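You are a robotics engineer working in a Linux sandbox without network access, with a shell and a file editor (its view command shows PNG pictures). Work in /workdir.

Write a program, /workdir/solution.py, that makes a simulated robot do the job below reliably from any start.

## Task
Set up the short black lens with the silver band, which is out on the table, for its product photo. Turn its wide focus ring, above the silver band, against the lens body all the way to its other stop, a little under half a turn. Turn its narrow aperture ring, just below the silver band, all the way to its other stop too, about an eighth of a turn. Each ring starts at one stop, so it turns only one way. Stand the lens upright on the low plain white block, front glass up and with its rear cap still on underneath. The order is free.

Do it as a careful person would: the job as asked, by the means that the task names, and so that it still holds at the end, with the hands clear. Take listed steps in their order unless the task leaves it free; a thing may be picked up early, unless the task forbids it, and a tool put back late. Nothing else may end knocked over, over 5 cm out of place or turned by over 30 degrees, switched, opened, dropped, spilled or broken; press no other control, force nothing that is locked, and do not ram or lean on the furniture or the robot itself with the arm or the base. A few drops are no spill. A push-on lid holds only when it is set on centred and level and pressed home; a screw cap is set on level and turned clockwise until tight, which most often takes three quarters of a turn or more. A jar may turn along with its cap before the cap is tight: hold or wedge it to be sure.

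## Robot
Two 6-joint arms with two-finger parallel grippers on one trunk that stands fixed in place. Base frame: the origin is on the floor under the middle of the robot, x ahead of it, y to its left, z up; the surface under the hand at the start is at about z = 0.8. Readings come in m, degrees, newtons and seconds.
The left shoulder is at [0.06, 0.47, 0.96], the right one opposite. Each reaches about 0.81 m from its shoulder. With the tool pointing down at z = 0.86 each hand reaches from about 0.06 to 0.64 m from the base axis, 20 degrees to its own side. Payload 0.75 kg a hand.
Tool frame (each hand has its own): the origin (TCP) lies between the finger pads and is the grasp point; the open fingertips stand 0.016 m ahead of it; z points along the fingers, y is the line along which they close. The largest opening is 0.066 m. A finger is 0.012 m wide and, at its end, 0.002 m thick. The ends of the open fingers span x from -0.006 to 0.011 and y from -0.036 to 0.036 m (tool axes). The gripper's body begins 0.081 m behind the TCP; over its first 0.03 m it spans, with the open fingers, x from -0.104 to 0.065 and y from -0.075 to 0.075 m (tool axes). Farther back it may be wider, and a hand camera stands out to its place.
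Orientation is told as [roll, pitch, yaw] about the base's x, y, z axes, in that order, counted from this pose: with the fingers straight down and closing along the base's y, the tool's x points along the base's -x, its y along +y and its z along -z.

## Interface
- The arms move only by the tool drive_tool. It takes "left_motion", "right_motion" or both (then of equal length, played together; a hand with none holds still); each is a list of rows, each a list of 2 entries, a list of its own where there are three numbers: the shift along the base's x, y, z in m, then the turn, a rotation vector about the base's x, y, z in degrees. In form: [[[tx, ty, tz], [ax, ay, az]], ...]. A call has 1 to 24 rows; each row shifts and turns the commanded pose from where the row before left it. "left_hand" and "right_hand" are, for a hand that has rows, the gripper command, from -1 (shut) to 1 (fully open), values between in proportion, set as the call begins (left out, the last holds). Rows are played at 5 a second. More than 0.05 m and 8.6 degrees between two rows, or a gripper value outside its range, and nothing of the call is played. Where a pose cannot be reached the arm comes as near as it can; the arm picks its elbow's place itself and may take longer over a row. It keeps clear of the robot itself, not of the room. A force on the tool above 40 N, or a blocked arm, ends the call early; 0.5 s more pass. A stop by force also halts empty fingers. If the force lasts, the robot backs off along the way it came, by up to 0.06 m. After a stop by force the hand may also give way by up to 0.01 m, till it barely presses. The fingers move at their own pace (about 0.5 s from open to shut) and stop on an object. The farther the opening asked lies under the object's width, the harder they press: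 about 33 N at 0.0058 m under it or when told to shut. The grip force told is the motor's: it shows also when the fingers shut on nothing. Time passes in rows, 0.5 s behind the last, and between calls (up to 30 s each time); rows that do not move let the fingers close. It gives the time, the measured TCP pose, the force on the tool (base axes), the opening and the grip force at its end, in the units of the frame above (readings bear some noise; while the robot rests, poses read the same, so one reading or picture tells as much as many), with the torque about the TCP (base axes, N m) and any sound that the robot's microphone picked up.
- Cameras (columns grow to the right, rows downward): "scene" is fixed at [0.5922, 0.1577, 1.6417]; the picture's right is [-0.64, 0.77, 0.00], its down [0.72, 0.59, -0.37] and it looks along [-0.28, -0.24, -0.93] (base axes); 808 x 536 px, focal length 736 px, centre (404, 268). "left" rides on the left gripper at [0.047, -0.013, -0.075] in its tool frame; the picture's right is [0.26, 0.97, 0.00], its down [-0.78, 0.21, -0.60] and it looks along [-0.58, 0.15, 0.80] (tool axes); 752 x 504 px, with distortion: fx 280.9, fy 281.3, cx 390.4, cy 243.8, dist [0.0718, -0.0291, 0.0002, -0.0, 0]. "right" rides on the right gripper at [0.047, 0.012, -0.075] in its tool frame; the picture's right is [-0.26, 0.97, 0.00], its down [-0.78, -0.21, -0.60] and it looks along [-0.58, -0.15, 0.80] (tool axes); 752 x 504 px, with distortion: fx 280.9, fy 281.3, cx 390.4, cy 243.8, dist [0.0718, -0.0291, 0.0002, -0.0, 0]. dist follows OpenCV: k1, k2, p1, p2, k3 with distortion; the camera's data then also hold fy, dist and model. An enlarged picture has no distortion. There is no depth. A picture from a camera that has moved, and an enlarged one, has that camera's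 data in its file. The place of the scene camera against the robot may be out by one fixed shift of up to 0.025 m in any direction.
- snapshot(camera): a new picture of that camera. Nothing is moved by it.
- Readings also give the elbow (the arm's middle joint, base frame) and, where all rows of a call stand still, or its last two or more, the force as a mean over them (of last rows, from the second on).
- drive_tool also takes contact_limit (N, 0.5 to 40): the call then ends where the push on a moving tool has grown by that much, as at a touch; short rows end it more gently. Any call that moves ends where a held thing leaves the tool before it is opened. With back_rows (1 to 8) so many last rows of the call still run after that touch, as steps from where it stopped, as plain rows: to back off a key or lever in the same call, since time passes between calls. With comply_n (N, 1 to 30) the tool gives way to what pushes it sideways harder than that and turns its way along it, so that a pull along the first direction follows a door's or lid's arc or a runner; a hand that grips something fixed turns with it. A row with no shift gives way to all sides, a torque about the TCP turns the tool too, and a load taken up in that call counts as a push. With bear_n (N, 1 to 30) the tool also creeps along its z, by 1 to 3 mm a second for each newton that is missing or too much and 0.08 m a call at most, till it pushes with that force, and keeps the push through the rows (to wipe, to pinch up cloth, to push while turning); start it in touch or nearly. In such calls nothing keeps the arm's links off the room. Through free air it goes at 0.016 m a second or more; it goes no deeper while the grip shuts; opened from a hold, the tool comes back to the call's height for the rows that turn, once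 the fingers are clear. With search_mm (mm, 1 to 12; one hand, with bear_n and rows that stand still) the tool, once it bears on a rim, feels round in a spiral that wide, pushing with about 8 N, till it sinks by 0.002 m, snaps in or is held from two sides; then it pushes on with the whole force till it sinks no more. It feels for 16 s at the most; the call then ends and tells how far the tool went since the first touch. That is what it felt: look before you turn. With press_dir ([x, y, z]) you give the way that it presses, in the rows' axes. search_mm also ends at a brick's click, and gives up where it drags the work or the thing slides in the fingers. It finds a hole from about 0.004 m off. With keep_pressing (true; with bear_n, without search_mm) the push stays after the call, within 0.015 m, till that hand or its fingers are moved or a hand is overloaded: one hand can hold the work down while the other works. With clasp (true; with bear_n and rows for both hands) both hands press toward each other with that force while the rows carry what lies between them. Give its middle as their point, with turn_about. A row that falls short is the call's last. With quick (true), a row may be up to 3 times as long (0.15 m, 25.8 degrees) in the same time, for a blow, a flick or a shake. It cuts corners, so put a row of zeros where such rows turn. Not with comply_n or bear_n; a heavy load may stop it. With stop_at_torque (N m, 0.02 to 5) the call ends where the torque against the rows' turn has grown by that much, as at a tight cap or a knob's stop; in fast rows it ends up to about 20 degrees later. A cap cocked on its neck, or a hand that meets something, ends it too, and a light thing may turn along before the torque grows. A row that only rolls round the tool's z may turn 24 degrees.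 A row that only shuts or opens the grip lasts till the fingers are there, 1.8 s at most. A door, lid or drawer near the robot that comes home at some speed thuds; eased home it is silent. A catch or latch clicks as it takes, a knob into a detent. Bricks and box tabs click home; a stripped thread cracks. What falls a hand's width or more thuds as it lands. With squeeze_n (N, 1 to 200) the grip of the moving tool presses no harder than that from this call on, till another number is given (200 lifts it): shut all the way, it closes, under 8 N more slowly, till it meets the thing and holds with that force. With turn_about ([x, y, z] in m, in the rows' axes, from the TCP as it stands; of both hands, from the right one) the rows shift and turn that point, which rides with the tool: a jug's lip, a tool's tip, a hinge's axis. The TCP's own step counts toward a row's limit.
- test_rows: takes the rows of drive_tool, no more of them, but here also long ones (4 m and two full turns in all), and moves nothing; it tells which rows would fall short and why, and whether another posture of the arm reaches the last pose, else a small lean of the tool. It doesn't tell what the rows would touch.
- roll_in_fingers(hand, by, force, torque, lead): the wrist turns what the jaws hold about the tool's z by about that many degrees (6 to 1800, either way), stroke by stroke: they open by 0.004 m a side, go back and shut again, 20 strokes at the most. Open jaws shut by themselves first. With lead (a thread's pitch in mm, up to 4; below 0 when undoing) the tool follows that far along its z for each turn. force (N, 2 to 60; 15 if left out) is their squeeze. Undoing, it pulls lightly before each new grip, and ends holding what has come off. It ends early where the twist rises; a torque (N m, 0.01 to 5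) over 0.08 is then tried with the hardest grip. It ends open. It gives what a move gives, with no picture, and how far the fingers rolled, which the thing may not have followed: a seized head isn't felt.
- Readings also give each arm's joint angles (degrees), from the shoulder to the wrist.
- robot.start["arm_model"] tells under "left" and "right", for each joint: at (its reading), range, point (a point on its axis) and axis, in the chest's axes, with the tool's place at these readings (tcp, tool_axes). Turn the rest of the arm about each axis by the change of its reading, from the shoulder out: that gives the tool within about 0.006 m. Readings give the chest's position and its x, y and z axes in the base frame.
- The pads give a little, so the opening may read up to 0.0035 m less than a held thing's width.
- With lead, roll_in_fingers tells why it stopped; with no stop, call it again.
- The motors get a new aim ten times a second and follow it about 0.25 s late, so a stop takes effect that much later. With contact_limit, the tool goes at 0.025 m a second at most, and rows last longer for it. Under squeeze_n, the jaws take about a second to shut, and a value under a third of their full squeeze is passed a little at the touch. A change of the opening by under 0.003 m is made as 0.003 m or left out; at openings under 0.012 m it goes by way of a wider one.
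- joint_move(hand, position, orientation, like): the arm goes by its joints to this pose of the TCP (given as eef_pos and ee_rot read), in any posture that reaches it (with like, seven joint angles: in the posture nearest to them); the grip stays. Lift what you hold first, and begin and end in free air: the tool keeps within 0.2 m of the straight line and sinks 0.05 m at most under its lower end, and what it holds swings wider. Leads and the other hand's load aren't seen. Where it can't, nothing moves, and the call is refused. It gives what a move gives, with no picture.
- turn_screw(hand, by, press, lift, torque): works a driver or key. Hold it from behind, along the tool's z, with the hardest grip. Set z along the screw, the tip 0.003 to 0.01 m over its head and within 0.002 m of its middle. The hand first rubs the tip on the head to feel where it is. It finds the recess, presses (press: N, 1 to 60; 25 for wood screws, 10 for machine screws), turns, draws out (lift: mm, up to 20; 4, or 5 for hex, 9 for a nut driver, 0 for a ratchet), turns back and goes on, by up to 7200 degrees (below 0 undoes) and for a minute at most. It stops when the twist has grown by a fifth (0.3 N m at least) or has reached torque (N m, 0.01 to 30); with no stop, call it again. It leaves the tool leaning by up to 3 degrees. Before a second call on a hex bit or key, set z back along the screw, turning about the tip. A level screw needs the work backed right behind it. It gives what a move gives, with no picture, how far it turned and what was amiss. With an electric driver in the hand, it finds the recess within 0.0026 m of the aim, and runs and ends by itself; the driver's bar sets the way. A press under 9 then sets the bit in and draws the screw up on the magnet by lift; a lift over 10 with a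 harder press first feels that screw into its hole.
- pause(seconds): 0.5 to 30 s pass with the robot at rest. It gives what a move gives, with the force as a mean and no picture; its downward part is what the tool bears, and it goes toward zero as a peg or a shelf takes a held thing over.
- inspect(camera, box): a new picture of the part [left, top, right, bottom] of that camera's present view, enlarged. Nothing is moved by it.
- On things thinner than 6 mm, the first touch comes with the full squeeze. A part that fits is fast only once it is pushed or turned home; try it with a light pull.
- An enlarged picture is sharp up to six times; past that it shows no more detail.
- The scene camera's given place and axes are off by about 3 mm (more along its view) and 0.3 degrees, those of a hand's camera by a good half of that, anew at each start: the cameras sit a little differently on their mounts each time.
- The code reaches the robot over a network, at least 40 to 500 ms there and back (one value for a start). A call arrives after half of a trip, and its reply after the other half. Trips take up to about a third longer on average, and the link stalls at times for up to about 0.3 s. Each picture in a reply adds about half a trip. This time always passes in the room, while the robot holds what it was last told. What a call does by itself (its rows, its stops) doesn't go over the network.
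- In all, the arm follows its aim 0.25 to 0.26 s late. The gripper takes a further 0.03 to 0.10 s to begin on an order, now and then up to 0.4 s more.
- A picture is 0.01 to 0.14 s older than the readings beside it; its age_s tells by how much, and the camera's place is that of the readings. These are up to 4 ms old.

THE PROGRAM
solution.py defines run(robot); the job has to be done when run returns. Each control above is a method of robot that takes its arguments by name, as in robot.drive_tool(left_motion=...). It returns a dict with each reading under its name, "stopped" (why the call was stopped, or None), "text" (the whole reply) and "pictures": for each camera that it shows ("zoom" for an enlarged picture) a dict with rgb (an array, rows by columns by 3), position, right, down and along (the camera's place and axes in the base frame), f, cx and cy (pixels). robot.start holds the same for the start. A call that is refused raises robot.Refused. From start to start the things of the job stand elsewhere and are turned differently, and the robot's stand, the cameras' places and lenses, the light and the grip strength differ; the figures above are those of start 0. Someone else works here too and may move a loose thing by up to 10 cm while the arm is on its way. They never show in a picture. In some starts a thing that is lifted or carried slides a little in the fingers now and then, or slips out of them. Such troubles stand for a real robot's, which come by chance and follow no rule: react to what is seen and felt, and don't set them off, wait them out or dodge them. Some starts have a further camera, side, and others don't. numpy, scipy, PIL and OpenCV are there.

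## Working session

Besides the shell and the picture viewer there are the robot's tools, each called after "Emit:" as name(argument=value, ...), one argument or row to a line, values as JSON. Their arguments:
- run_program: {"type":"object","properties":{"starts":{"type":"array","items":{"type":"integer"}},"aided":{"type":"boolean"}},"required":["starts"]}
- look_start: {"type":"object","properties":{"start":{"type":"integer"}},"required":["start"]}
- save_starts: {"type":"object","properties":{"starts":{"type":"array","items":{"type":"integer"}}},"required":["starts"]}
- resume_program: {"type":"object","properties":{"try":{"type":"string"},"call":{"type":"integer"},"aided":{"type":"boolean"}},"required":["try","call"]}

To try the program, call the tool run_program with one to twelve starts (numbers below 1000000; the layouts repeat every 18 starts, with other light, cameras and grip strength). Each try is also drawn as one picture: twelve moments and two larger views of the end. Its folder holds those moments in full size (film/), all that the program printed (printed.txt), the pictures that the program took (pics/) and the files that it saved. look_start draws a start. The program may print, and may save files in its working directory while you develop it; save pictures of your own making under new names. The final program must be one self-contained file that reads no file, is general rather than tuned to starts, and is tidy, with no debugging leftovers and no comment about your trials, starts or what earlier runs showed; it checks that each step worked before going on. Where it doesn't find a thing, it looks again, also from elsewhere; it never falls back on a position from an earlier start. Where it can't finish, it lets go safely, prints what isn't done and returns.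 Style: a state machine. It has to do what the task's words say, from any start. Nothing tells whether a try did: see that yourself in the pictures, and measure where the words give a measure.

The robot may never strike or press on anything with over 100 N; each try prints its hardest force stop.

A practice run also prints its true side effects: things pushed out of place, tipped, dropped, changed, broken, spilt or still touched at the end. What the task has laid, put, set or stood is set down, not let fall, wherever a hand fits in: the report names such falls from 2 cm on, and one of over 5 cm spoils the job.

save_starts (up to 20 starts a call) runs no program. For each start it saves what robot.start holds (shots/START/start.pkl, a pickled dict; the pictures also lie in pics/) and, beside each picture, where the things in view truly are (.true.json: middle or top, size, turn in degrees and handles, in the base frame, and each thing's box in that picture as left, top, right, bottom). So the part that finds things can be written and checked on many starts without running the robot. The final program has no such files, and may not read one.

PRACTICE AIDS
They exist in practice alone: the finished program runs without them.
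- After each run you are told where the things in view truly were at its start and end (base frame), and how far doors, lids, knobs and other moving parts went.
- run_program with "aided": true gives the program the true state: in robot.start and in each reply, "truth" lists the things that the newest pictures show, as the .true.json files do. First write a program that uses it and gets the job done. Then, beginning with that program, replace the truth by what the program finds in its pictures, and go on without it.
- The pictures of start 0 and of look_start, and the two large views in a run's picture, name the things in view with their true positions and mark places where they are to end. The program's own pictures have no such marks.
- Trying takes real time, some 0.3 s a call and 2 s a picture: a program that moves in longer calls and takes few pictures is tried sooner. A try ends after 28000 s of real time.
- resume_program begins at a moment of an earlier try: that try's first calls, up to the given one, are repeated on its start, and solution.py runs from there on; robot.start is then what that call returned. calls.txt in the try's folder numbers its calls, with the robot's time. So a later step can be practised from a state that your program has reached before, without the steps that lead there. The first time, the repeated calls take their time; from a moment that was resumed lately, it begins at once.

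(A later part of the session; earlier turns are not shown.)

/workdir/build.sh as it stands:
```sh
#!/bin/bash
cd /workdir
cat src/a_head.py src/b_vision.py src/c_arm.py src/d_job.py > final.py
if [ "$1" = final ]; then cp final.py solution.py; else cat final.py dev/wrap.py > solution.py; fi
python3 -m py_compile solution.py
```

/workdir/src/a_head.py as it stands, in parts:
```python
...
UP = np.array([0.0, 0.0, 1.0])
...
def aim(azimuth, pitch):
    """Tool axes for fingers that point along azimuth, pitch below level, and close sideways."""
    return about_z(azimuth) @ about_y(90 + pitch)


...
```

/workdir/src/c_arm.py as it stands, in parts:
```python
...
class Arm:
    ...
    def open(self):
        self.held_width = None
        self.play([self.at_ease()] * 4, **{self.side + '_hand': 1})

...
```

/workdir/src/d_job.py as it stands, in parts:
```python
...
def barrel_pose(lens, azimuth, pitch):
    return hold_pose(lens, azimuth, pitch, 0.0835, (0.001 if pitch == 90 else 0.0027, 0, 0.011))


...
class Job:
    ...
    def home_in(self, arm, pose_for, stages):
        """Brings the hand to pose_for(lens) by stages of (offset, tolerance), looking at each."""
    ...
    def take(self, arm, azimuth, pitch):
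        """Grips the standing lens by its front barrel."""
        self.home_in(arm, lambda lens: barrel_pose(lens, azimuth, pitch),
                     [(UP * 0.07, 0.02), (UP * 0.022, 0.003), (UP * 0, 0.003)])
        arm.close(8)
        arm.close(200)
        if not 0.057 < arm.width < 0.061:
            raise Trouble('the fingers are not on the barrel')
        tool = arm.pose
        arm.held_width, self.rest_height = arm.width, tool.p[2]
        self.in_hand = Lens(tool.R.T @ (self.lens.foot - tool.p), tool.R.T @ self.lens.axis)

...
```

Emit:
run_program(
  starts=[3],
  aided=true,
)

```text
start 3: the program ran to its end; ended at 331 s after 177 calls; force stops 0; side effects: none; picture: runs/010_start3/film.png
truly, at the start (base frame, m): focus ring middle [0.44, 0.09, 0.857], turned to 0.0 degrees (shut 0.0, open 150.0); fixed telephoto aperture ring middle [0.44, 0.09, 0.818], turned to 0.0 degrees (shut 0.0, open 45.0); rear lens cap middle [0.44, 0.09, 0.806], turned -90.0 degrees; low display block middle [0.47, -0.073, 0.82], turned -96.0 degrees; fixed telephoto lens middle [0.44, 0.09, 0.848], turned -90.0 degrees; zip pull middle [0.612, 0.32, 0.86], turned -169.0 degrees
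truly, at the end (base frame, m): focus ring middle [0.442, 0.089, 0.857], turned to 150.0 degrees (shut 0.0, open 150.0); fixed telephoto aperture ring middle [0.442, 0.089, 0.818], turned to 45.0 degrees (shut 0.0, open 45.0); rear lens cap middle [0.442, 0.089, 0.806], turned 147.0 degrees; low display block middle [0.47, -0.073, 0.82], turned -96.0 degrees; fixed telephoto lens middle [0.442, 0.089, 0.848], turned 147.0 degrees; fifty-five millimetre lens cap middle [0.6, -0.42, 0.802], turned -90.0 degrees; zip pull middle [0.612, 0.32, 0.86], turned -169.0 degrees; memory card middle [0.736, -0.273, 0.801], turned -100.0 degrees; camera battery middle [0.756, -0.176, 0.806], turned -82.0 degrees
truly, parts that move: focus ring turns from 0 (shut) to 150 (open) degrees: 0 at the start, 0 to 150 on the way, 150 at the end; fixed telephoto aperture ring turns from 0 (shut) to 45 (open) degrees: 0 at the start, 0 to 45 on the way, 45 at the end
pinch: left arm stopped: stopped in row 7 (left hand): the held thing left the tool; the commanded pose is now the measured one
carry: the right camera does not show the lens where it was
carry: the right camera does not show the lens where it was
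Not done: the lens is not standing on the block
```

```bash
cd /workdir; cat > dev/tv.sh <<'E'
#!/bin/bash
# compact trace view
sed -E 's/ F\[[^]]*\]//; s/ q\[[^]]*\]//; s/ +/ /g' runs/$1*/trace.txt | cut -c1-${2:-170}
E
chmod +x dev/tv.sh; dev/tv.sh 010 | grep -v '^ move' | awk 'NR>18'
```

```text
 #14 34s drive l n9 p[440.7 95.4 893.5] Tz 0.00 -0.04 w 66.0 66.0 cap[0.44, 0.09, 0.806] y-90.0 t0 foc 0.0 ap 0.0
 track_lens v5 foot[440. 97.9 801.2] tilt[ 1.1 -2.2] share 0.88 cap[0.44, 0.09, 0.806] y-90.0 t0 foc 0.0 ap 0.0
 #16 37s drive l n6 p[440.6 96. 892.4] Tz 0.01 0.02 w 59.5 66.0 -1 cap[0.439, 0.09, 0.806] y-90.0 t1 foc 0.0 ap 0.0
 #17 39s drive l n6 p[440.5 96.1 892.5] Tz 0.04 0.03 w 59.2 66.0 -1 cap[0.439, 0.091, 0.806] y-90.0 t1 foc 0.0 ap 0.0
PINCH []
 #18 40s drive l n3 p[440.4 96.1 892.5] Tz -0.02 0.02 w 59.2 66.0 cap[0.439, 0.091, 0.806] y-90.0 t1 foc 0.0 ap 0.0
LIFT ['left', 0.028]
 #19 43s drive l n12 p[441.4 96.3 928.3] Tz 0.02 0.02 w 0.0 66.0 stopped in row 7 (left hand): the held thing left the tool; the commanded pose is now the measured one ca
LET_GO []
 #20 45s drive r n4 p[ 356.2 -201.8 1021. ] Tz 0.04 -0.05 w 0.0 66.0 1 cap[0.435, 0.094, 0.806] y-93.0 t0 foc 0.0 ap 0.0
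 #21 46s drive l n4 p[442.4 95.1 932.4] Tz -0.02 -0.08 w 66.0 66.0 1 cap[0.435, 0.094, 0.806] y-93.0 t0 foc 0.0 ap 0.0
 #22 50s drive l n14 p[443.5 94.1 988. ] Tz -0.02 -0.06 w 66.0 66.0 cap[0.435, 0.094, 0.806] y-93.0 t0 foc 0.0 ap 0.0
 #23 53s drive l n10 p[443. 95.7 978.6] Tz -0.04 -0.04 w 66.0 66.0 cap[0.435, 0.094, 0.806] y-93.0 t0 foc 0.0 ap 0.0
 #24 54s joint r n0 p[ 358.1 -202.8 1021.9] Tz -0.01 0.06 w 66.0 66.0 cap[0.435, 0.094, 0.806] y-93.0 t0 foc 0.0 ap 0.0
 #25 56s joint l n0 p[ 289.4 216.3 1061.3] Tz 0.00 0.06 w 66.0 66.0 cap[0.435, 0.094, 0.806] y-93.0 t0 foc 0.0 ap 0.0
SURVEY []
 #26 57s joint r n0 p[ 357.6 -202.8 1021.8] Tz 0.05 0.03 w 66.0 66.0 cap[0.435, 0.094, 0.806] y-93.0 t0 foc 0.0 ap 0.0
 #27 58s joint l n0 p[ 289. 216.2 1061. ] Tz 0.02 0.02 w 66.0 66.0 cap[0.435, 0.094, 0.806] y-93.0 t0 foc 0.0 ap 0.0
 search_block v6 top[476.3 -82. 840. ] yaw 84 share 0.95 [0.47, -0.073, 0.82]
 search_lens v7 foot[438.5 87.7 812.3] tilt[-1.1 -1.7] share 0.89 cap[0.435, 0.094, 0.806] y-93.0 t0 foc 0.0 ap 0.0
HOLD []
TAKE ['left', 60, 90]
 #29 63s drive l n14 p[397.5 122.5 990.5] Tz -0.05 0.03 w 66.0 66.0 cap[0.435, 0.094, 0.806] y-93.0 t0 foc 0.0 ap 0.0
 #30 66s drive l n13 p[439.3 89. 963.8] Tz 0.01 0.03 w 66.0 66.0 cap[0.435, 0.094, 0.806] y-93.0 t0 foc 0.0 ap 0.0
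 track_lens v8 foot[433.1 104.5 802.1] tilt[ 1. -2.7] share 0.96 cap[0.435, 0.094, 0.806] y-93.0 t0 foc 0.0 ap 0.0
 #32 70s drive l n12 p[435.6 100.9 915.6] Tz -0.01 0.00 w 66.0 66.0 cap[0.435, 0.094, 0.806] y-93.0 t0 foc 0.0 ap 0.0
 #33 73s drive l n9 p[435.6 100.9 923.7] Tz -0.02 0.02 w 66.0 66.0 cap[0.435, 0.094, 0.806] y-93.0 t0 foc 0.0 ap 0.0
 #34 75s drive l n9 p[436.5 100.7 917.2] Tz -0.02 0.03 w 66.0 66.0 cap[0.435, 0.094, 0.806] y-93.0 t0 foc 0.0 ap 0.0
 #35 78s drive l n9 p[435.9 100.4 920.4] Tz 0.00 0.02 w 66.0 66.0 cap[0.435, 0.094, 0.806] y-93.0 t0 foc 0.0 ap 0.0
 track_lens v9 foot[434.1 103.2 801.7] tilt[ 1.2 -2.4] share 0.94 cap[0.435, 0.094, 0.806] y-93.0 t0 foc 0.0 ap 0.0
 #37 82s drive l n13 p[433.9 100.2 892.9] Tz 0.00 0.03 w 66.0 66.0 cap[0.435, 0.094, 0.806] y-93.0 t0 foc 0.0 ap 0.0
 #38 84s drive l n9 p[437.6 98.4 899.6] Tz 0.04 0.01 w 66.0 66.0 cap[0.435, 0.094, 0.806] y-93.0 t0 foc 0.0 ap 0.0
 #39 87s drive l n9 p[436.1 98.8 896.7] Tz 0.03 -0.01 w 66.0 66.0 cap[0.435, 0.094, 0.806] y-93.0 t0 foc 0.0 ap 0.0
 track_lens v10 foot[434.4 102.1 801.4] tilt[ 1.3 -1.8] share 0.88 cap[0.435, 0.094, 0.806] y-93.0 t0 foc 0.0 ap 0.0
 #41 90s drive l n6 p[436.3 98.9 897.5] Tz 0.00 0.01 w 59.2 66.0 -1 cap[0.435, 0.094, 0.806] y-93.0 t0 foc 0.0 ap 0.0
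 #42 92s drive l n6 p[436.4 98.8 897.5] Tz 0.00 0.03 w 58.8 66.0 -1 cap[0.435, 0.094, 0.806] y-93.0 t0 foc 0.0 ap 0.0
PINCH []
 #43 93s drive l n3 p[436.4 98.8 897.5] Tz 0.00 0.00 w 58.8 66.0 cap[0.435, 0.094, 0.806] y-93.0 t0 foc 0.0 ap 0.0
LIFT ['left', 0.028]
 #44 96s drive l n12 p[436.1 100.2 921. ] Tz 0.00 0.03 w 58.8 66.0 cap[0.434, 0.096, 0.83] y-93.0 t0 foc 0.0 ap 0.0
 #45 99s drive l n9 p[435.4 98.3 928.3] Tz -0.01 -0.03 w 58.8 66.0 cap[0.434, 0.094, 0.837] y-93.0 t0 foc 0.0 ap 0.0
 track_lens v11 foot[433.6 101.2 832.4] tilt[ 1.2 -1.6] share 0.91 cap[0.434, 0.094, 0.837] y-93.0 t0 foc 0.0 ap 0.0
 #47 104s drive r n18 p[374. 48.3 886.7] Tz 0.05 0.08 w 58.8 66.0 cap[0.434, 0.094, 0.837] y-93.0 t0 foc 0.0 ap 0.0
 track_lens v12 foot[426.2 105.1 837.3] tilt[-2.1 -0.5] share 0.81 cap[0.434, 0.094, 0.837] y-93.0 t0 foc 0.0 ap 0.0
 #49 108s drive r n12 p[396.9 83.7 866.3] Tz 0.03 -0.09 w 58.8 66.0 cap[0.434, 0.093, 0.837] y-93.0 t0 foc 0.0 ap 0.0
 #50 111s drive r n9 p[397.3 82.6 867.3] Tz 0.02 0.11 w 58.8 66.0 cap[0.435, 0.093, 0.838] y-93.0 t0 foc 0.0 ap 0.0
 #51 113s drive r n9 p[396.9 78.8 860.1] Tz 0.02 -0.14 w 58.8 66.0 cap[0.435, 0.093, 0.838] y-93.0 t0 foc 0.0 ap 0.0
 #52 116s drive r n9 p[396.3 82. 869.1] Tz 0.01 0.00 w 58.8 66.0 cap[0.435, 0.093, 0.838] y-93.0 t0 foc 0.0 ap 0.0
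 #53 118s drive r n9 p[395.3 80.7 862.6] Tz 0.01 -0.09 w 58.8 66.0 cap[0.435, 0.093, 0.838] y-93.0 t0 foc 0.0 ap 0.0
 track_lens v13 foot[425.8 103.4 837.6] tilt[-2.1 -0.4] share 0.65 cap[0.435, 0.093, 0.838] y-93.0 t0 foc 0.0 ap 0.0
 #55 123s drive r n14 p[419. 95.4 863. ] Tz -0.02 -0.10 w 58.8 66.0 cap[0.435, 0.093, 0.838] y-93.0 t0 foc 0.0 ap 0.0
 #56 126s drive r n9 p[419.4 98.5 867.8] Tz -0.02 -0.15 w 58.8 66.0 cap[0.435, 0.093, 0.838] y-93.0 t0 foc 0.0 ap 0.1
 #57 128s drive r n9 p[418.2 97.8 864.2] Tz 0.03 -0.10 w 58.8 66.0 cap[0.435, 0.093, 0.838] y-93.0 t0 foc 0.0 ap 0.1
 track_lens v14 foot[425.8 102.2 837.2] tilt[-2.4 -0.4] share 0.68 cap[0.435, 0.093, 0.838] y-93.0 t0 foc 0.0 ap 0.1
 #59 132s drive r n6 p[419.4 97.3 864.2] Tz 0.06 -0.10 w 58.8 62.6 -1 cap[0.435, 0.093, 0.838] y-93.0 t0 foc 0.0 ap 0.1
 #60 133s drive r n6 p[419.4 97.3 864.3] Tz 0.01 -0.02 w 58.8 62.2 -1 cap[0.435, 0.093, 0.838] y-93.0 t0 foc 0.0 ap 0.1
TURN_RING []
 #61 135s drive l n3 p[435.7 98.4 930.5] Tz 0.04 0.08 w 58.8 62.2 cap[0.434, 0.094, 0.839] y-96.0 t0 foc 0.0 ap 2.9
 #62 136s drive l n3 p[436.6 97.6 930.1] Tz 0.02 -0.06 w 58.8 62.2 cap[0.435, 0.093, 0.839] y-99.0 t0 foc 0.0 ap 6.1
 #63 138s drive l n3 p[436.5 97.7 930.2] Tz 0.05 -0.07 w 58.8 62.2 cap[0.435, 0.093, 0.839] y-102.0 t0 foc 0.0 ap 8.9
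 #64 139s drive l n3 p[436.5 97.7 930.2] Tz 0.09 -0.07 w 58.8 62.2 cap[0.435, 0.093, 0.839] y-105.0 t0 foc 0.0 ap 11.7
 #65 140s drive l n3 p[436.5 97.7 930.4] Tz 0.04 -0.07 w 58.8 62.2 cap[0.435, 0.093, 0.839] y-108.0 t0 foc 0.0 ap 14.7
 #66 142s drive l n3 p[436.6 97.7 930.5] Tz 0.01 -0.01 w 58.8 62.2 cap[0.435, 0.093, 0.839] y-111.0 t0 foc 0.0 ap 18.0
 #67 143s drive l n3 p[436.6 97.9 930.9] Tz 0.02 0.00 w 58.8 62.2 cap[0.435, 0.094, 0.839] y-114.0 t0 foc 0.0 ap 20.8
 #68 145s drive l n3 p[436.7 97.9 931.1] Tz 0.04 0.06 w 58.8 62.2 cap[0.435, 0.094, 0.84] y-117.0 t0 foc 0.0 ap 23.9
 #69 146s drive l n3 p[436.8 97.8 931.3] Tz 0.04 0.02 w 58.8 62.2 cap[0.435, 0.094, 0.84] y-120.0 t0 foc 0.0 ap 26.9
 #70 147s drive l n3 p[436.8 97.8 931.3] Tz 0.07 -0.02 w 58.8 62.2 cap[0.435, 0.094, 0.84] y-123.0 t0 foc 0.0 ap 29.8
 #71 149s drive l n3 p[436.9 97.7 931.3] Tz 0.03 -0.01 w 58.8 62.2 cap[0.435, 0.094, 0.84] y-126.0 t0 foc 0.0 ap 32.7
 #72 150s drive l n3 p[437. 97.6 931.4] Tz 0.02 0.00 w 58.8 62.2 cap[0.435, 0.094, 0.84] y-129.0 t0 foc 0.0 ap 35.7
 #73 152s drive l n3 p[437.2 97.6 931.5] Tz 0.04 0.00 w 58.8 62.2 cap[0.435, 0.094, 0.84] y-132.0 t0 foc 0.0 ap 38.8
 #74 153s drive l n3 p[437.3 97.5 931.5] Tz 0.02 0.03 w 58.8 62.2 cap[0.435, 0.094, 0.84] y-135.0 t0 foc 0.0 ap 41.7
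 #75 154s drive l n3 p[437.3 97.4 931.4] Tz 0.03 -0.06 w 58.8 62.2 cap[0.435, 0.093, 0.84] y-138.0 t0 foc 0.0 ap 44.9
 #76 156s drive l n3 p[437.7 97.9 931.6] Tz 0.23 -0.14 w 58.8 62.2 cap[0.436, 0.094, 0.84] y-140.0 t0 foc 0.0 ap 45.0
 #77 157s drive l n3 p[438.2 98.2 931.4] Tz 0.51 -0.37 w 58.8 61.9 cap[0.436, 0.094, 0.84] y-141.0 t0 foc 0.0 ap 45.0
RELEASE_RING [-1]
 #78 158s drive l n2 p[438.2 98.2 931.3] Tz 0.04 -0.10 w 58.8 61.9 cap[0.436, 0.094, 0.84] y-141.0 t0 foc 0.0 ap 45.0
 #79 160s drive r n4 p[419.6 97.3 866.2] Tz 0.03 -0.16 w 58.8 66.0 1 cap[0.436, 0.094, 0.84] y-141.0 t0 foc 0.0 ap 45.0
 #80 162s drive l n5 p[438.6 98.3 931.4] Tz 0.02 0.15 w 58.8 66.0 cap[0.437, 0.095, 0.84] y-171.0 t1 foc 0.0 ap 45.0
 #80 162s drive r n5 p[411.1 89.5 865.1] Tz 0.02 0.15 w 58.8 66.0 cap[0.437, 0.095, 0.84] y-171.0 t1 foc 0.0 ap 45.0
 #81 165s drive r n12 p[383.9 66.5 865.3] Tz 0.03 0.03 w 58.8 66.0 cap[0.437, 0.095, 0.84] y-171.0 t1 foc 0.0 ap 45.0
PINCH []
 #82 170s drive l n20 p[439.7 97.1 933.9] Tz 0.01 0.03 w 58.8 66.0 cap[0.441, 0.092, 0.843] y-34.0 t2 foc 0.0 ap 45.0
LIFT ['left', 0.012]
 #83 173s drive l n12 p[440.7 99.4 904.6] Tz 0.02 0.02 w 58.8 66.0 cap[0.441, 0.094, 0.813] y-34.0 t1 foc 0.0 ap 45.0
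 #84 176s drive l n9 p[440.7 95.2 912. ] Tz 0.04 0.01 w 58.8 66.0 cap[0.442, 0.089, 0.821] y-34.0 t2 foc 0.0 ap 45.0
 track_lens v15 foot[440.6 97.1 816.2] tilt[-0.3 -0.5] share 0.89 cap[0.442, 0.089, 0.821] y-34.0 t2 foc 0.0 ap 45.0
 #86 179s drive r n10 p[367.1 36.6 906.5] Tz 0.03 -0.01 w 58.8 66.0 cap[0.442, 0.089, 0.821] y-34.0 t2 foc 0.0 ap 45.0
 track_lens v16 foot[432.8 102.7 821.3] tilt[-3.5 0.3] share 0.77 cap[0.442, 0.089, 0.821] y-34.0 t2 foc 0.0 ap 45.0
 #88 183s drive r n13 p[391.5 70.8 880.3] Tz 0.03 0.12 w 58.8 66.0 cap[0.442, 0.089, 0.822] y-34.0 t2 foc 0.0 ap 45.0
 track_lens v17 foot[432.2 101. 821.3] tilt[-3.8 0.4] share 0.82 cap[0.442, 0.089, 0.822] y-34.0 t2 foc 0.0 ap 45.0
 #90 187s drive r n14 p[412.4 86.8 883.2] Tz 0.04 -0.07 w 58.8 66.0 cap[0.443, 0.09, 0.822] y-34.0 t2 foc 2.1 ap 45.0
 track_lens v18 foot[433.2 100.3 821.2] tilt[-3.9 0.3] share 0.81 cap[0.443, 0.09, 0.822] y-34.0 t2 foc 2.1 ap 45.0
 #92 190s drive r n6 p[412.8 86.8 883.5] Tz -0.01 -0.10 w 58.8 64.9 -1 cap[0.443, 0.09, 0.822] y-34.0 t2 foc 2.1 ap 45.0
 #93 192s drive r n6 p[413.2 87.1 883.7] Tz 0.04 -0.25 w 58.8 64.6 -1 cap[0.443, 0.09, 0.822] y-34.0 t2 foc 2.3 ap 45.0
TURN_RING []
 #94 194s drive l n3 p[441.4 95.9 912.5] Tz 0.00 -0.16 w 58.8 64.6 cap[0.443, 0.09, 0.821] y-36.0 t2 foc 5.1 ap 45.0
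 #95 195s drive l n3 p[440.9 96.2 912.6] Tz 0.08 0.03 w 58.8 64.6 cap[0.442, 0.091, 0.821] y-39.0 t2 foc 7.9 ap 45.0
 #96 196s drive l n3 p[441.3 96. 912.5] Tz 0.05 -0.12 w 58.8 64.6 cap[0.443, 0.09, 0.821] y-42.0 t2 foc 11.0 ap 45.0
 #97 198s drive l n3 p[440.9 96.2 912.5] Tz 0.05 0.01 w 58.8 64.6 cap[0.442, 0.091, 0.821] y-46.0 t2 foc 14.2 ap 45.0
 #98 199s drive l n3 p[441. 96.1 912.5] Tz 0.09 -0.04 w 58.8 64.6 cap[0.442, 0.09, 0.821] y-49.0 t2 foc 17.2 ap 45.0
 #99 200s drive l n3 p[441.1 96.1 912.7] Tz 0.04 -0.06 w 58.8 64.6 cap[0.442, 0.09, 0.821] y-51.0 t2 foc 19.8 ap 45.0
 #100 202s drive l n3 p[441. 96.4 913. ] Tz 0.03 0.03 w 58.8 64.6 cap[0.442, 0.091, 0.822] y-54.0 t2 foc 22.9 ap 45.0
 #101 203s drive l n3 p[441.1 96.3 913.1] Tz 0.06 0.15 w 58.8 64.6 cap[0.442, 0.091, 0.822] y-57.0 t2 foc 25.8 ap 45.0
 #102 205s drive l n3 p[441.2 96.1 913.1] Tz 0.06 0.16 w 58.8 64.6 cap[0.442, 0.09, 0.822] y-60.0 t2 foc 29.0 ap 45.0
 #103 206s drive l n3 p[440.7 96.6 913.5] Tz 0.05 0.09 w 58.8 64.6 cap[0.442, 0.091, 0.822] y-63.0 t2 foc 31.9 ap 45.0
 #104 207s drive l n3 p[441.2 96.1 913.3] Tz 0.05 -0.05 w 58.8 64.6 cap[0.442, 0.09, 0.822] y-67.0 t2 foc 35.2 ap 45.0
 #105 209s drive l n3 p[440.7 96.4 913.4] Tz 0.05 0.06 w 58.8 64.6 cap[0.441, 0.09, 0.822] y-69.0 t2 foc 37.9 ap 45.0
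 #106 210s drive l n3 p[441.7 95.9 913.5] Tz 0.03 -0.02 w 58.8 64.6 cap[0.442, 0.09, 0.822] y-72.0 t2 foc 40.9 ap 45.0
 #107 212s drive l n3 p[441.4 96.1 913.6] Tz 0.05 0.00 w 58.8 64.6 cap[0.442, 0.09, 0.822] y-75.0 t2 foc 43.9 ap 45.0
 #108 213s drive l n3 p[441.3 96.3 913.8] Tz 0.07 0.01 w 58.8 64.6 cap[0.441, 0.09, 0.822] y-78.0 t2 foc 46.8 ap 45.0
 #109 214s drive l n3 p[441.6 95.9 913.3] Tz 0.07 -0.05 w 58.8 64.6 cap[0.442, 0.09, 0.822] y-81.0 t2 foc 49.8 ap 45.0
 #110 216s drive l n3 p[441.5 95.9 913.4] Tz 0.11 -0.07 w 58.8 64.6 cap[0.442, 0.09, 0.822] y-84.0 t2 foc 52.9 ap 45.0
 #111 217s drive l n3 p[441.4 96.1 913.5] Tz 0.11 -0.02 w 58.8 64.6 cap[0.442, 0.09, 0.822] y-87.0 t2 foc 55.9 ap 45.0
 #112 218s drive l n3 p[441.4 96.1 913.7] Tz 0.07 0.00 w 58.8 64.6 cap[0.441, 0.09, 0.822] y-90.0 t2 foc 58.7 ap 45.0
 #113 220s drive l n3 p[441.2 96.3 913.9] Tz 0.09 0.06 w 58.8 64.6 cap[0.441, 0.09, 0.822] y-94.0 t2 foc 62.1 ap 45.0
 #114 221s drive l n3 p[441. 96.5 913.9] Tz 0.07 0.00 w 58.8 64.6 cap[0.441, 0.09, 0.823] y-96.0 t2 foc 64.9 ap 45.0
 #115 223s drive l n3 p[441.1 96.4 914.1] Tz 0.06 0.04 w 58.8 64.6 cap[0.441, 0.09, 0.823] y-99.0 t2 foc 67.8 ap 45.0
 #116 224s drive l n3 p[441.1 96.4 914.2] Tz 0.08 -0.02 w 58.8 64.6 cap[0.441, 0.09, 0.823] y-102.0 t2 foc 71.0 ap 45.0
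 #117 225s drive l n3 p[441. 96.4 914.7] Tz 0.03 0.14 w 58.8 64.6 cap[0.441, 0.09, 0.823] y-105.0 t1 foc 73.8 ap 45.0
 #118 227s drive l n3 p[441.1 96.5 914.8] Tz 0.03 0.00 w 58.8 64.6 cap[0.441, 0.09, 0.823] y-108.0 t1 foc 76.9 ap 45.0
 #119 228s drive l n3 p[441.8 96.1 914.5] Tz 0.05 -0.04 w 58.8 64.6 cap[0.442, 0.09, 0.823] y-111.0 t2 foc 79.8 ap 45.0
 #120 230s drive l n3 p[441.8 96.1 914.6] Tz 0.08 0.00 w 58.8 64.6 cap[0.442, 0.09, 0.823] y-114.0 t2 foc 82.9 ap 45.0
 #121 231s drive l n3 p[441.8 96.1 914.7] Tz 0.08 0.01 w 58.8 64.6 cap[0.442, 0.09, 0.823] y-117.0 t1 foc 85.6 ap 45.0
 #122 232s drive l n3 p[441.9 96.1 914.8] Tz 0.08 -0.03 w 58.8 64.6 cap[0.442, 0.09, 0.823] y-120.0 t1 foc 88.9 ap 45.0
 #123 234s drive l n3 p[441.8 96.1 914.8] Tz 0.05 -0.06 w 58.8 64.6 cap[0.442, 0.09, 0.823] y-123.0 t1 foc 91.6 ap 45.0
 #124 235s drive l n3 p[441.7 96.1 914.8] Tz 0.11 -0.04 w 58.8 64.6 cap[0.441, 0.09, 0.823] y-126.0 t1 foc 94.8 ap 45.0
 #125 236s drive l n3 p[441.6 96.2 914.7] Tz 0.07 -0.04 w 58.8 64.6 cap[0.441, 0.09, 0.823] y-129.0 t1 foc 97.7 ap 45.0
 #126 238s drive l n3 p[441.5 96.2 914.7] Tz 0.11 -0.05 w 58.8 64.6 cap[0.441, 0.09, 0.823] y-132.0 t1 foc 100.6 ap 45.0
 #127 239s drive l n3 p[441.5 96.1 914.8] Tz 0.05 0.00 w 58.8 64.6 cap[0.441, 0.09, 0.823] y-135.0 t1 foc 103.8 ap 45.0
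 #128 241s drive l n3 p[441.6 96.1 914.9] Tz 0.09 -0.06 w 58.8 64.6 cap[0.441, 0.09, 0.824] y-138.0 t1 foc 106.8 ap 45.0
 #129 242s drive l n3 p[441.6 96.1 915. ] Tz 0.06 0.03 w 58.8 64.6 cap[0.441, 0.09, 0.824] y-141.0 t1 foc 109.5 ap 45.0
 #130 243s drive l n3 p[441.7 95.7 915. ] Tz 0.05 0.01 w 58.8 64.6 cap[0.441, 0.09, 0.824] y-144.0 t1 foc 112.8 ap 45.0
 #131 245s drive l n3 p[441.7 95.7 915.1] Tz 0.10 -0.06 w 58.8 64.6 cap[0.441, 0.091, 0.824] y-147.0 t1 foc 115.5 ap 45.0
 #132 246s drive l n3 p[441.7 95.7 915.1] Tz 0.06 -0.04 w 58.8 64.6 cap[0.441, 0.091, 0.824] y-150.0 t1 foc 118.8 ap 45.0
 #133 248s drive l n3 p[441.7 95.6 915.1] Tz 0.03 -0.06 w 58.8 64.6 cap[0.442, 0.091, 0.824] y-153.0 t1 foc 121.6 ap 45.0
 #134 249s drive l n3 p[441.7 95.6 915.1] Tz 0.06 -0.03 w 58.8 64.6 cap[0.442, 0.091, 0.824] y-156.0 t1 foc 124.6 ap 45.0
 #135 250s drive l n3 p[441.6 95.6 915.1] Tz 0.05 -0.05 w 58.8 64.6 cap[0.442, 0.091, 0.824] y-159.0 t1 foc 127.6 ap 45.0
 #136 252s drive l n3 p[441.6 95.6 915.1] Tz 0.11 -0.02 w 58.8 64.6 cap[0.442, 0.091, 0.824] y-162.0 t1 foc 130.7 ap 45.0
 #137 253s drive l n3 p[441.7 95.5 915.2] Tz 0.05 -0.02 w 58.8 64.6 cap[0.442, 0.091, 0.824] y-165.0 t1 foc 133.6 ap 45.0
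 #138 255s drive l n3 p[441.7 95.5 915.3] Tz 0.06 -0.03 w 58.8 64.6 cap[0.442, 0.091, 0.824] y-168.0 t1 foc 136.9 ap 45.0
 #139 256s drive l n3 p[441.7 95.5 915.3] Tz 0.09 -0.06 w 58.8 64.6 cap[0.442, 0.091, 0.824] y-171.0 t1 foc 139.5 ap 45.0
 #140 257s drive l n3 p[441.6 95.5 915.2] Tz 0.09 -0.08 w 58.8 64.6 cap[0.442, 0.091, 0.824] y-174.0 t1 foc 142.6 ap 45.0
 #141 259s drive l n3 p[441.6 95.5 915.2] Tz 0.09 -0.04 w 58.8 64.6 cap[0.442, 0.091, 0.824] y-177.0 t1 foc 145.9 ap 45.0
 #142 260s drive l n3 p[441.5 95.5 915.1] Tz 0.09 -0.09 w 58.8 64.6 cap[0.442, 0.091, 0.824] y180.0 t1 foc 148.6 ap 45.0
 #143 262s drive l n3 p[441.9 95.7 914.9] Tz 0.33 0.02 w 58.8 64.3 cap[0.442, 0.091, 0.824] y177.0 t2 foc 150.0 ap 45.0
 #144 263s drive l n3 p[442.2 96. 914.9] Tz 0.36 -0.01 w 58.8 64.3 cap[0.443, 0.091, 0.824] y176.0 t2 foc 150.0 ap 45.0
RELEASE_RING [-1]
 #145 265s drive l n2 p[442.2 96.3 914.9] Tz 0.02 0.13 w 58.8 64.3 cap[0.443, 0.091, 0.824] y176.0 t2 foc 150.0 ap 45.0
 #146 266s drive r n4 p[412.9 87. 885.2] Tz 0.03 -0.09 w 58.8 66.0 1 cap[0.443, 0.091, 0.824] y176.0 t2 foc 150.0 ap 45.0
 #147 268s drive l n5 p[441.9 96.1 915. ] Tz 0.06 0.12 w 58.8 66.0 cap[0.443, 0.091, 0.824] y147.0 t2 foc 150.0 ap 45.0
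 #147 268s drive r n5 p[404.5 79.6 884.5] Tz 0.06 0.12 w 58.8 66.0 cap[0.443, 0.091, 0.824] y147.0 t2 foc 150.0 ap 45.0
 #148 271s drive r n12 p[377.7 59.2 887. ] Tz 0.01 -0.14 w 58.8 66.0 cap[0.443, 0.091, 0.825] y147.0 t2 foc 150.0 ap 45.0
PUT_BACK []
 #149 274s drive r n11 p[354.5 38.4 934. ] Tz 0.05 -0.03 w 58.8 66.0 cap[0.444, 0.091, 0.825] y147.0 t2 foc 150.0 ap 45.0
 track_lens v19 foot[443.6 96.6 820.2] tilt[-1. -0.7] share 0.88 cap[0.444, 0.091, 0.825] y147.0 t2 foc 150.0 ap 45.0
SET_DOWN ['left']
 #151 278s drive l n10 p[439.6 95. 903.5] Tz 0.01 -0.01 w 58.8 66.0 cap[0.44, 0.091, 0.812] y146.0 t2 foc 150.0 ap 45.0
 #152 279s drive l n2 p[440.3 94.6 899.9] Tz 0.01 -0.03 w 58.8 66.0 cap[0.441, 0.09, 0.809] y146.0 t2 foc 150.0 ap 45.0
 #153 280s drive l n2 p[440.5 93.9 898.2] Tz -0.01 -0.01 w 58.8 66.0 cap[0.442, 0.089, 0.807] y146.0 t2 foc 150.0 ap 45.0
 #154 281s drive l n2 p[440.9 93.5 897.7] Tz 0.00 0.00 w 58.8 66.0 cap[0.442, 0.089, 0.806] y147.0 t2 foc 150.0 ap 45.0
 #155 282s drive l n2 p[441.8 92.1 897.2] Tz -0.04 -0.02 w 58.8 66.0 cap[0.442, 0.089, 0.806] y147.0 t1 foc 150.0 ap 45.0
 #156 284s drive l n4 p[442.1 91.9 896.8] Tz 0.01 -0.03 w 66.0 66.0 1 cap[0.442, 0.089, 0.806] y147.0 t0 foc 150.0 ap 45.0
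 #157 288s drive l n16 p[442. 93.1 961.6] Tz -0.01 -0.07 w 66.0 66.0 cap[0.442, 0.089, 0.806] y147.0 t0 foc 150.0 ap 45.0
SURVEY []
 #158 290s joint r n0 p[ 358.3 -200.2 1021.3] Tz 0.01 -0.04 w 66.0 66.0 cap[0.442, 0.089, 0.806] y147.0 t0 foc 150.0 ap 45.0
 #159 292s joint l n0 p[ 289.6 215.8 1061.9] Tz -0.06 0.00 w 66.0 66.0 cap[0.442, 0.089, 0.806] y147.0 t0 foc 150.0 ap 45.0
 search_block v20 top[476.3 -82. 840. ] yaw 84 share 0.95 [0.47, -0.073, 0.82]
 search_lens v21 foot[446.5 82.3 812.4] tilt[-1.4 -2. ] share 0.88 cap[0.442, 0.089, 0.806] y147.0 t0 foc 150.0 ap 45.0
CARRY []
TAKE ['right', np.float64(40.003869630033265), 25]
 #161 297s drive r n18 p[438.7 75.7 959.5] Tz -0.04 -0.30 w 66.0 66.0 cap[0.442, 0.089, 0.806] y147.0 t0 foc 150.0 ap 45.0
 track_lens v22 foot[449.9 101.4 800.5] tilt[-1.2 -1.4] share 0.27 cap[0.442, 0.089, 0.806] y147.0 t0 foc 150.0 ap 45.0
LET_GO []
 #163 301s drive r n4 p[439.2 76. 961.3] Tz -0.08 -0.30 w 66.0 66.0 1 cap[0.442, 0.089, 0.806] y147.0 t0 foc 150.0 ap 45.0
 #164 305s drive r n14 p[ 441.4 74.8 1002.6] Tz -0.03 0.21 w 66.0 66.0 cap[0.442, 0.089, 0.806] y147.0 t0 foc 150.0 ap 45.0
 #165 306s drive l n4 p[ 288.4 216.4 1061.1] Tz 0.01 0.22 w 66.0 66.0 1 cap[0.442, 0.089, 0.806] y147.0 t0 foc 150.0 ap 45.0
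 #166 310s joint r n0 p[ 357.9 -200.7 1019.8] Tz 0.04 -0.03 w 66.0 66.0 cap[0.442, 0.089, 0.806] y147.0 t0 foc 150.0 ap 45.0
 #167 311s joint l n0 p[ 288.6 216.5 1061.3] Tz -0.03 -0.10 w 66.0 66.0 cap[0.442, 0.089, 0.806] y147.0 t0 foc 150.0 ap 45.0
SURVEY []
 #168 312s joint r n0 p[ 357.6 -201.1 1019.4] Tz 0.00 -0.06 w 66.0 66.0 cap[0.442, 0.089, 0.806] y147.0 t0 foc 150.0 ap 45.0
 #169 313s joint l n0 p[ 288.4 216.6 1061.4] Tz -0.01 -0.03 w 66.0 66.0 cap[0.442, 0.089, 0.806] y147.0 t0 foc 150.0 ap 45.0
 search_block v23 top[476.3 -82. 840. ] yaw 84 share 0.95 [0.47, -0.073, 0.82]
 search_lens v24 foot[446.2 82. 811. ] tilt[-0.9 -1.5] share 0.89 cap[0.442, 0.089, 0.806] y147.0 t0 foc 150.0 ap 45.0
CARRY []
TAKE ['right', np.float64(40.01390167876648), 25]
 #171 318s drive r n18 p[438.8 76.8 961.3] Tz -0.02 -0.09 w 66.0 66.0 cap[0.442, 0.089, 0.806] y147.0 t0 foc 150.0 ap 45.0
 track_lens v25 foot[451.5 102.8 799.6] tilt[-0.9 -1.7] share 0.26 cap[0.442, 0.089, 0.806] y147.0 t0 foc 150.0 ap 45.0
LET_GO []
 #173 322s drive r n4 p[438.8 76.9 961.6] Tz 0.00 0.18 w 66.0 66.0 1 cap[0.442, 0.089, 0.806] y147.0 t0 foc 150.0 ap 45.0
 #174 325s drive r n14 p[ 439.1 75. 1002.7] Tz -0.02 0.09 w 66.0 66.0 cap[0.442, 0.089, 0.806] y147.0 t0 foc 150.0 ap 45.0
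 #175 327s drive l n4 p[ 288. 216.7 1062.2] Tz 0.05 0.03 w 66.0 66.0 1 cap[0.442, 0.089, 0.806] y147.0 t0 foc 150.0 ap 45.0
 #176 330s joint r n0 p[ 358.1 -200.9 1019.1] Tz 0.06 0.00 w 66.0 66.0 cap[0.442, 0.089, 0.806] y147.0 t0 foc 150.0 ap 45.0
 #177 331s joint l n0 p[ 288.1 216.8 1062.3] Tz -0.01 -0.03 w 66.0 66.0 cap[0.442, 0.089, 0.806] y147.0 t0 foc 150.0 ap 45.0
```

View /workdir/runs/010_start3/film.png

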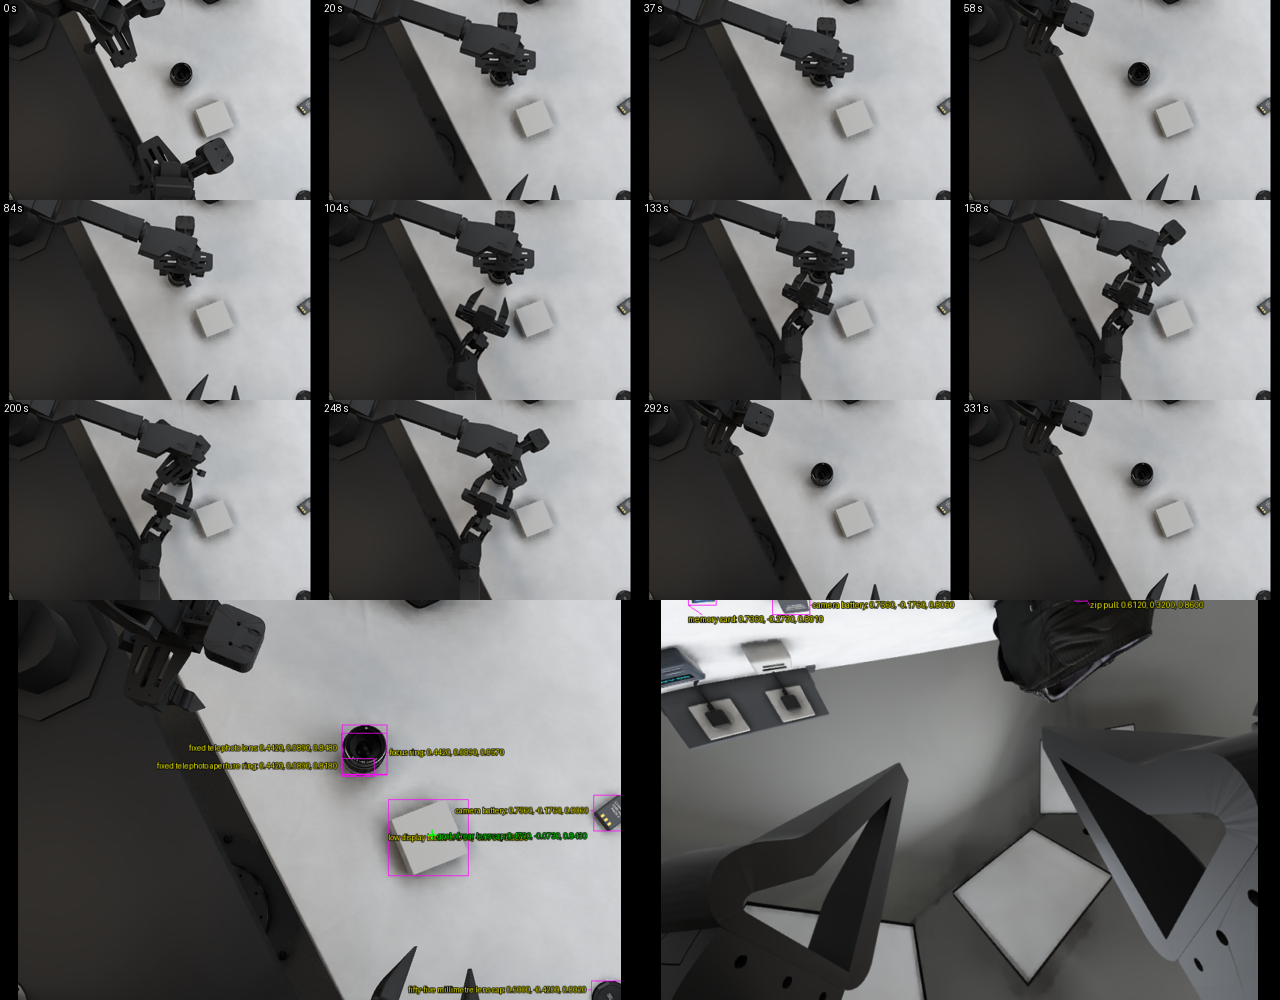

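```bash
cd /workdir; python3 -c "
import cv2,numpy as np
ims=[cv2.imread(f'runs/010_start3/v{n:03d}.jpg') for n in (22,14,18,19)]
cv2.imwrite('pics/a.jpg',np.vstack([np.hstack(ims[:2]),np.hstack(ims[2:])]))"; grep -n '#19 ' runs/010_start3/trace.txt
```

```text
29:  #19 43s drive l n12 p[441.4  96.3 928.3] F[ 2.  -1.3  0.6] Tz 0.02 0.02 w 0.0 66.0 q[ 44.8  40.7  53.3  -0.9  87.8 105.1]  stopped in row 7 (left hand): the held thing left the tool; the commanded pose is now the measured one   cap[0.435, 0.094, 0.806] y-93.0 t0 foc 0.0 ap 0.0
```

View /workdir/pics/a.jpg

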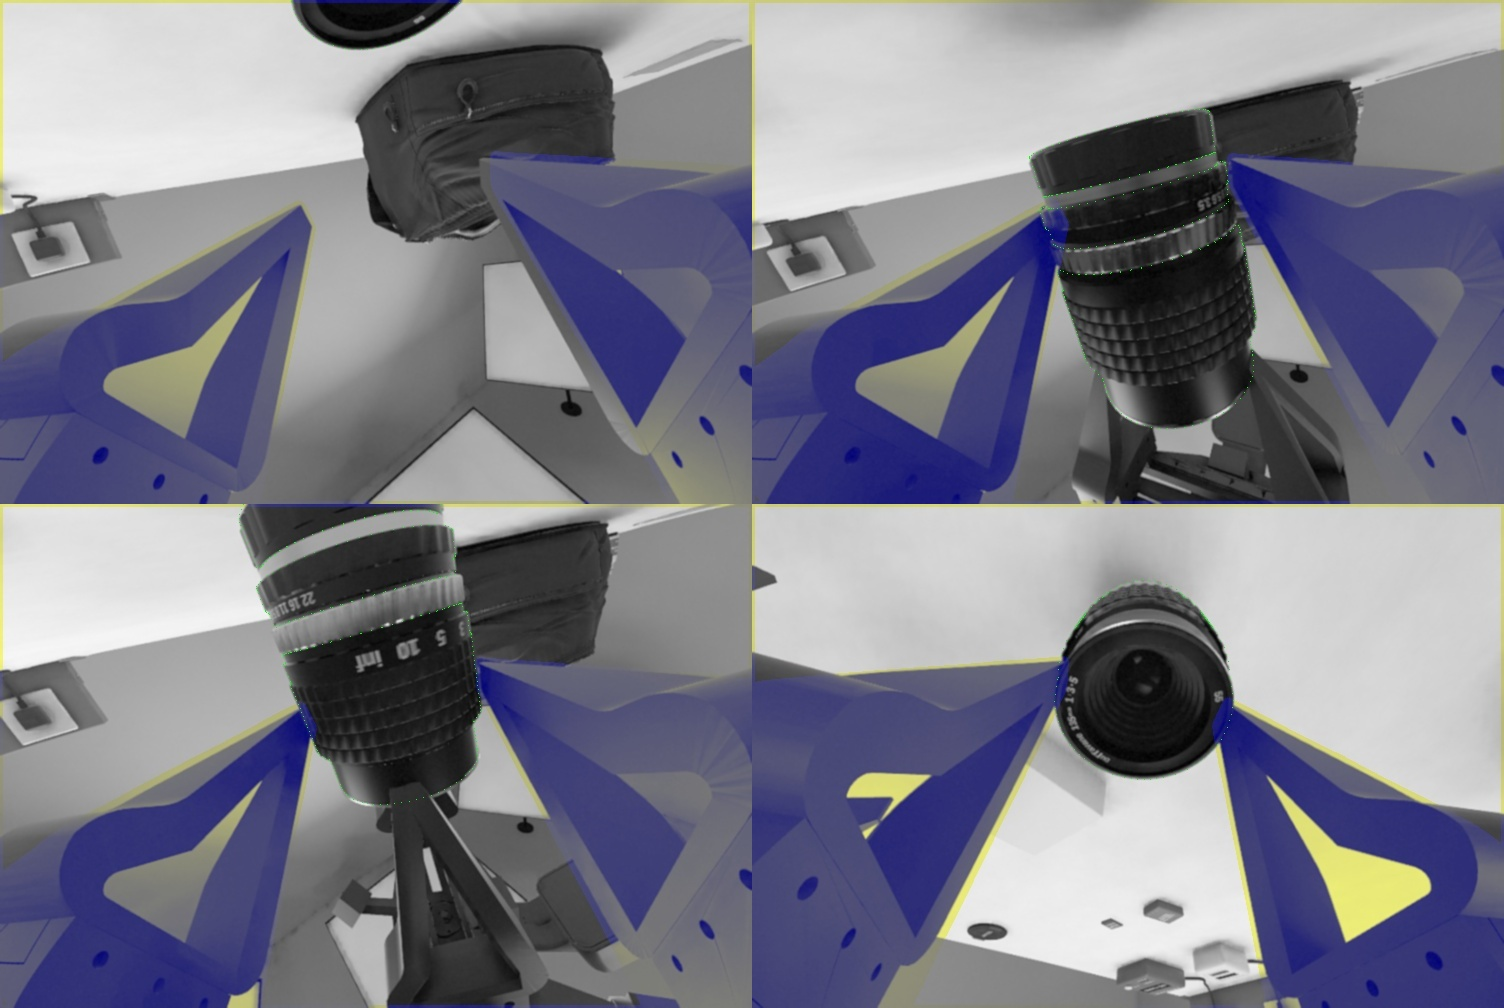

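```bash
cd /workdir; python3 - <<'E'
p='src/d_job.py';s=open(p).read()
s=s.replace("""        self.home_in(arm, lambda lens: barrel_pose(lens, azimuth, pitch),
                     [(UP * 0.07, 0.02), (UP * 0.022, 0.003), (UP * 0, 0.003)])""","""        back = -aim(azimuth, pitch)[:, 2]
        self.home_in(arm, lambda lens: barrel_pose(lens, azimuth, pitch),
                     [(back * 0.08, 0.02), (back * 0.025, 0.004), (back * 0, 0.003)])""")
open(p,'w').write(s)
E
./build.sh
cat > dev/tv.sh <<'E'
#!/bin/bash
# compact trace view; ring steps are folded
python3 - "$@" <<'P'
import sys,glob,re
f=sorted(glob.glob(f'/workdir/runs/{sys.argv[1]}*/trace.txt'))[0];L=open(f).read().split('\n');o=[];ring=False;buf=[]
for l in L:
    l=re.sub(r' F\[[^]]*\]| q\[[^]]*\]','',l) if 'F' not in sys.argv[2:] else l
    l=re.sub(r' +',' ',l).replace('np.float64','')
    if l.startswith(' move') and 'm' not in sys.argv[2:]: continue
    if ring and l.startswith(' #'): buf.append(l);continue
    if buf: o+=buf[:1]+[' ...']+buf[-4:] if len(buf)>6 and 'r' not in sys.argv[2:] else buf;buf=[]
    ring=l.startswith('TURN_RING');o.append(l[:210])
print('\n'.join(o+buf))
P
E
```

```text
(no output)
```

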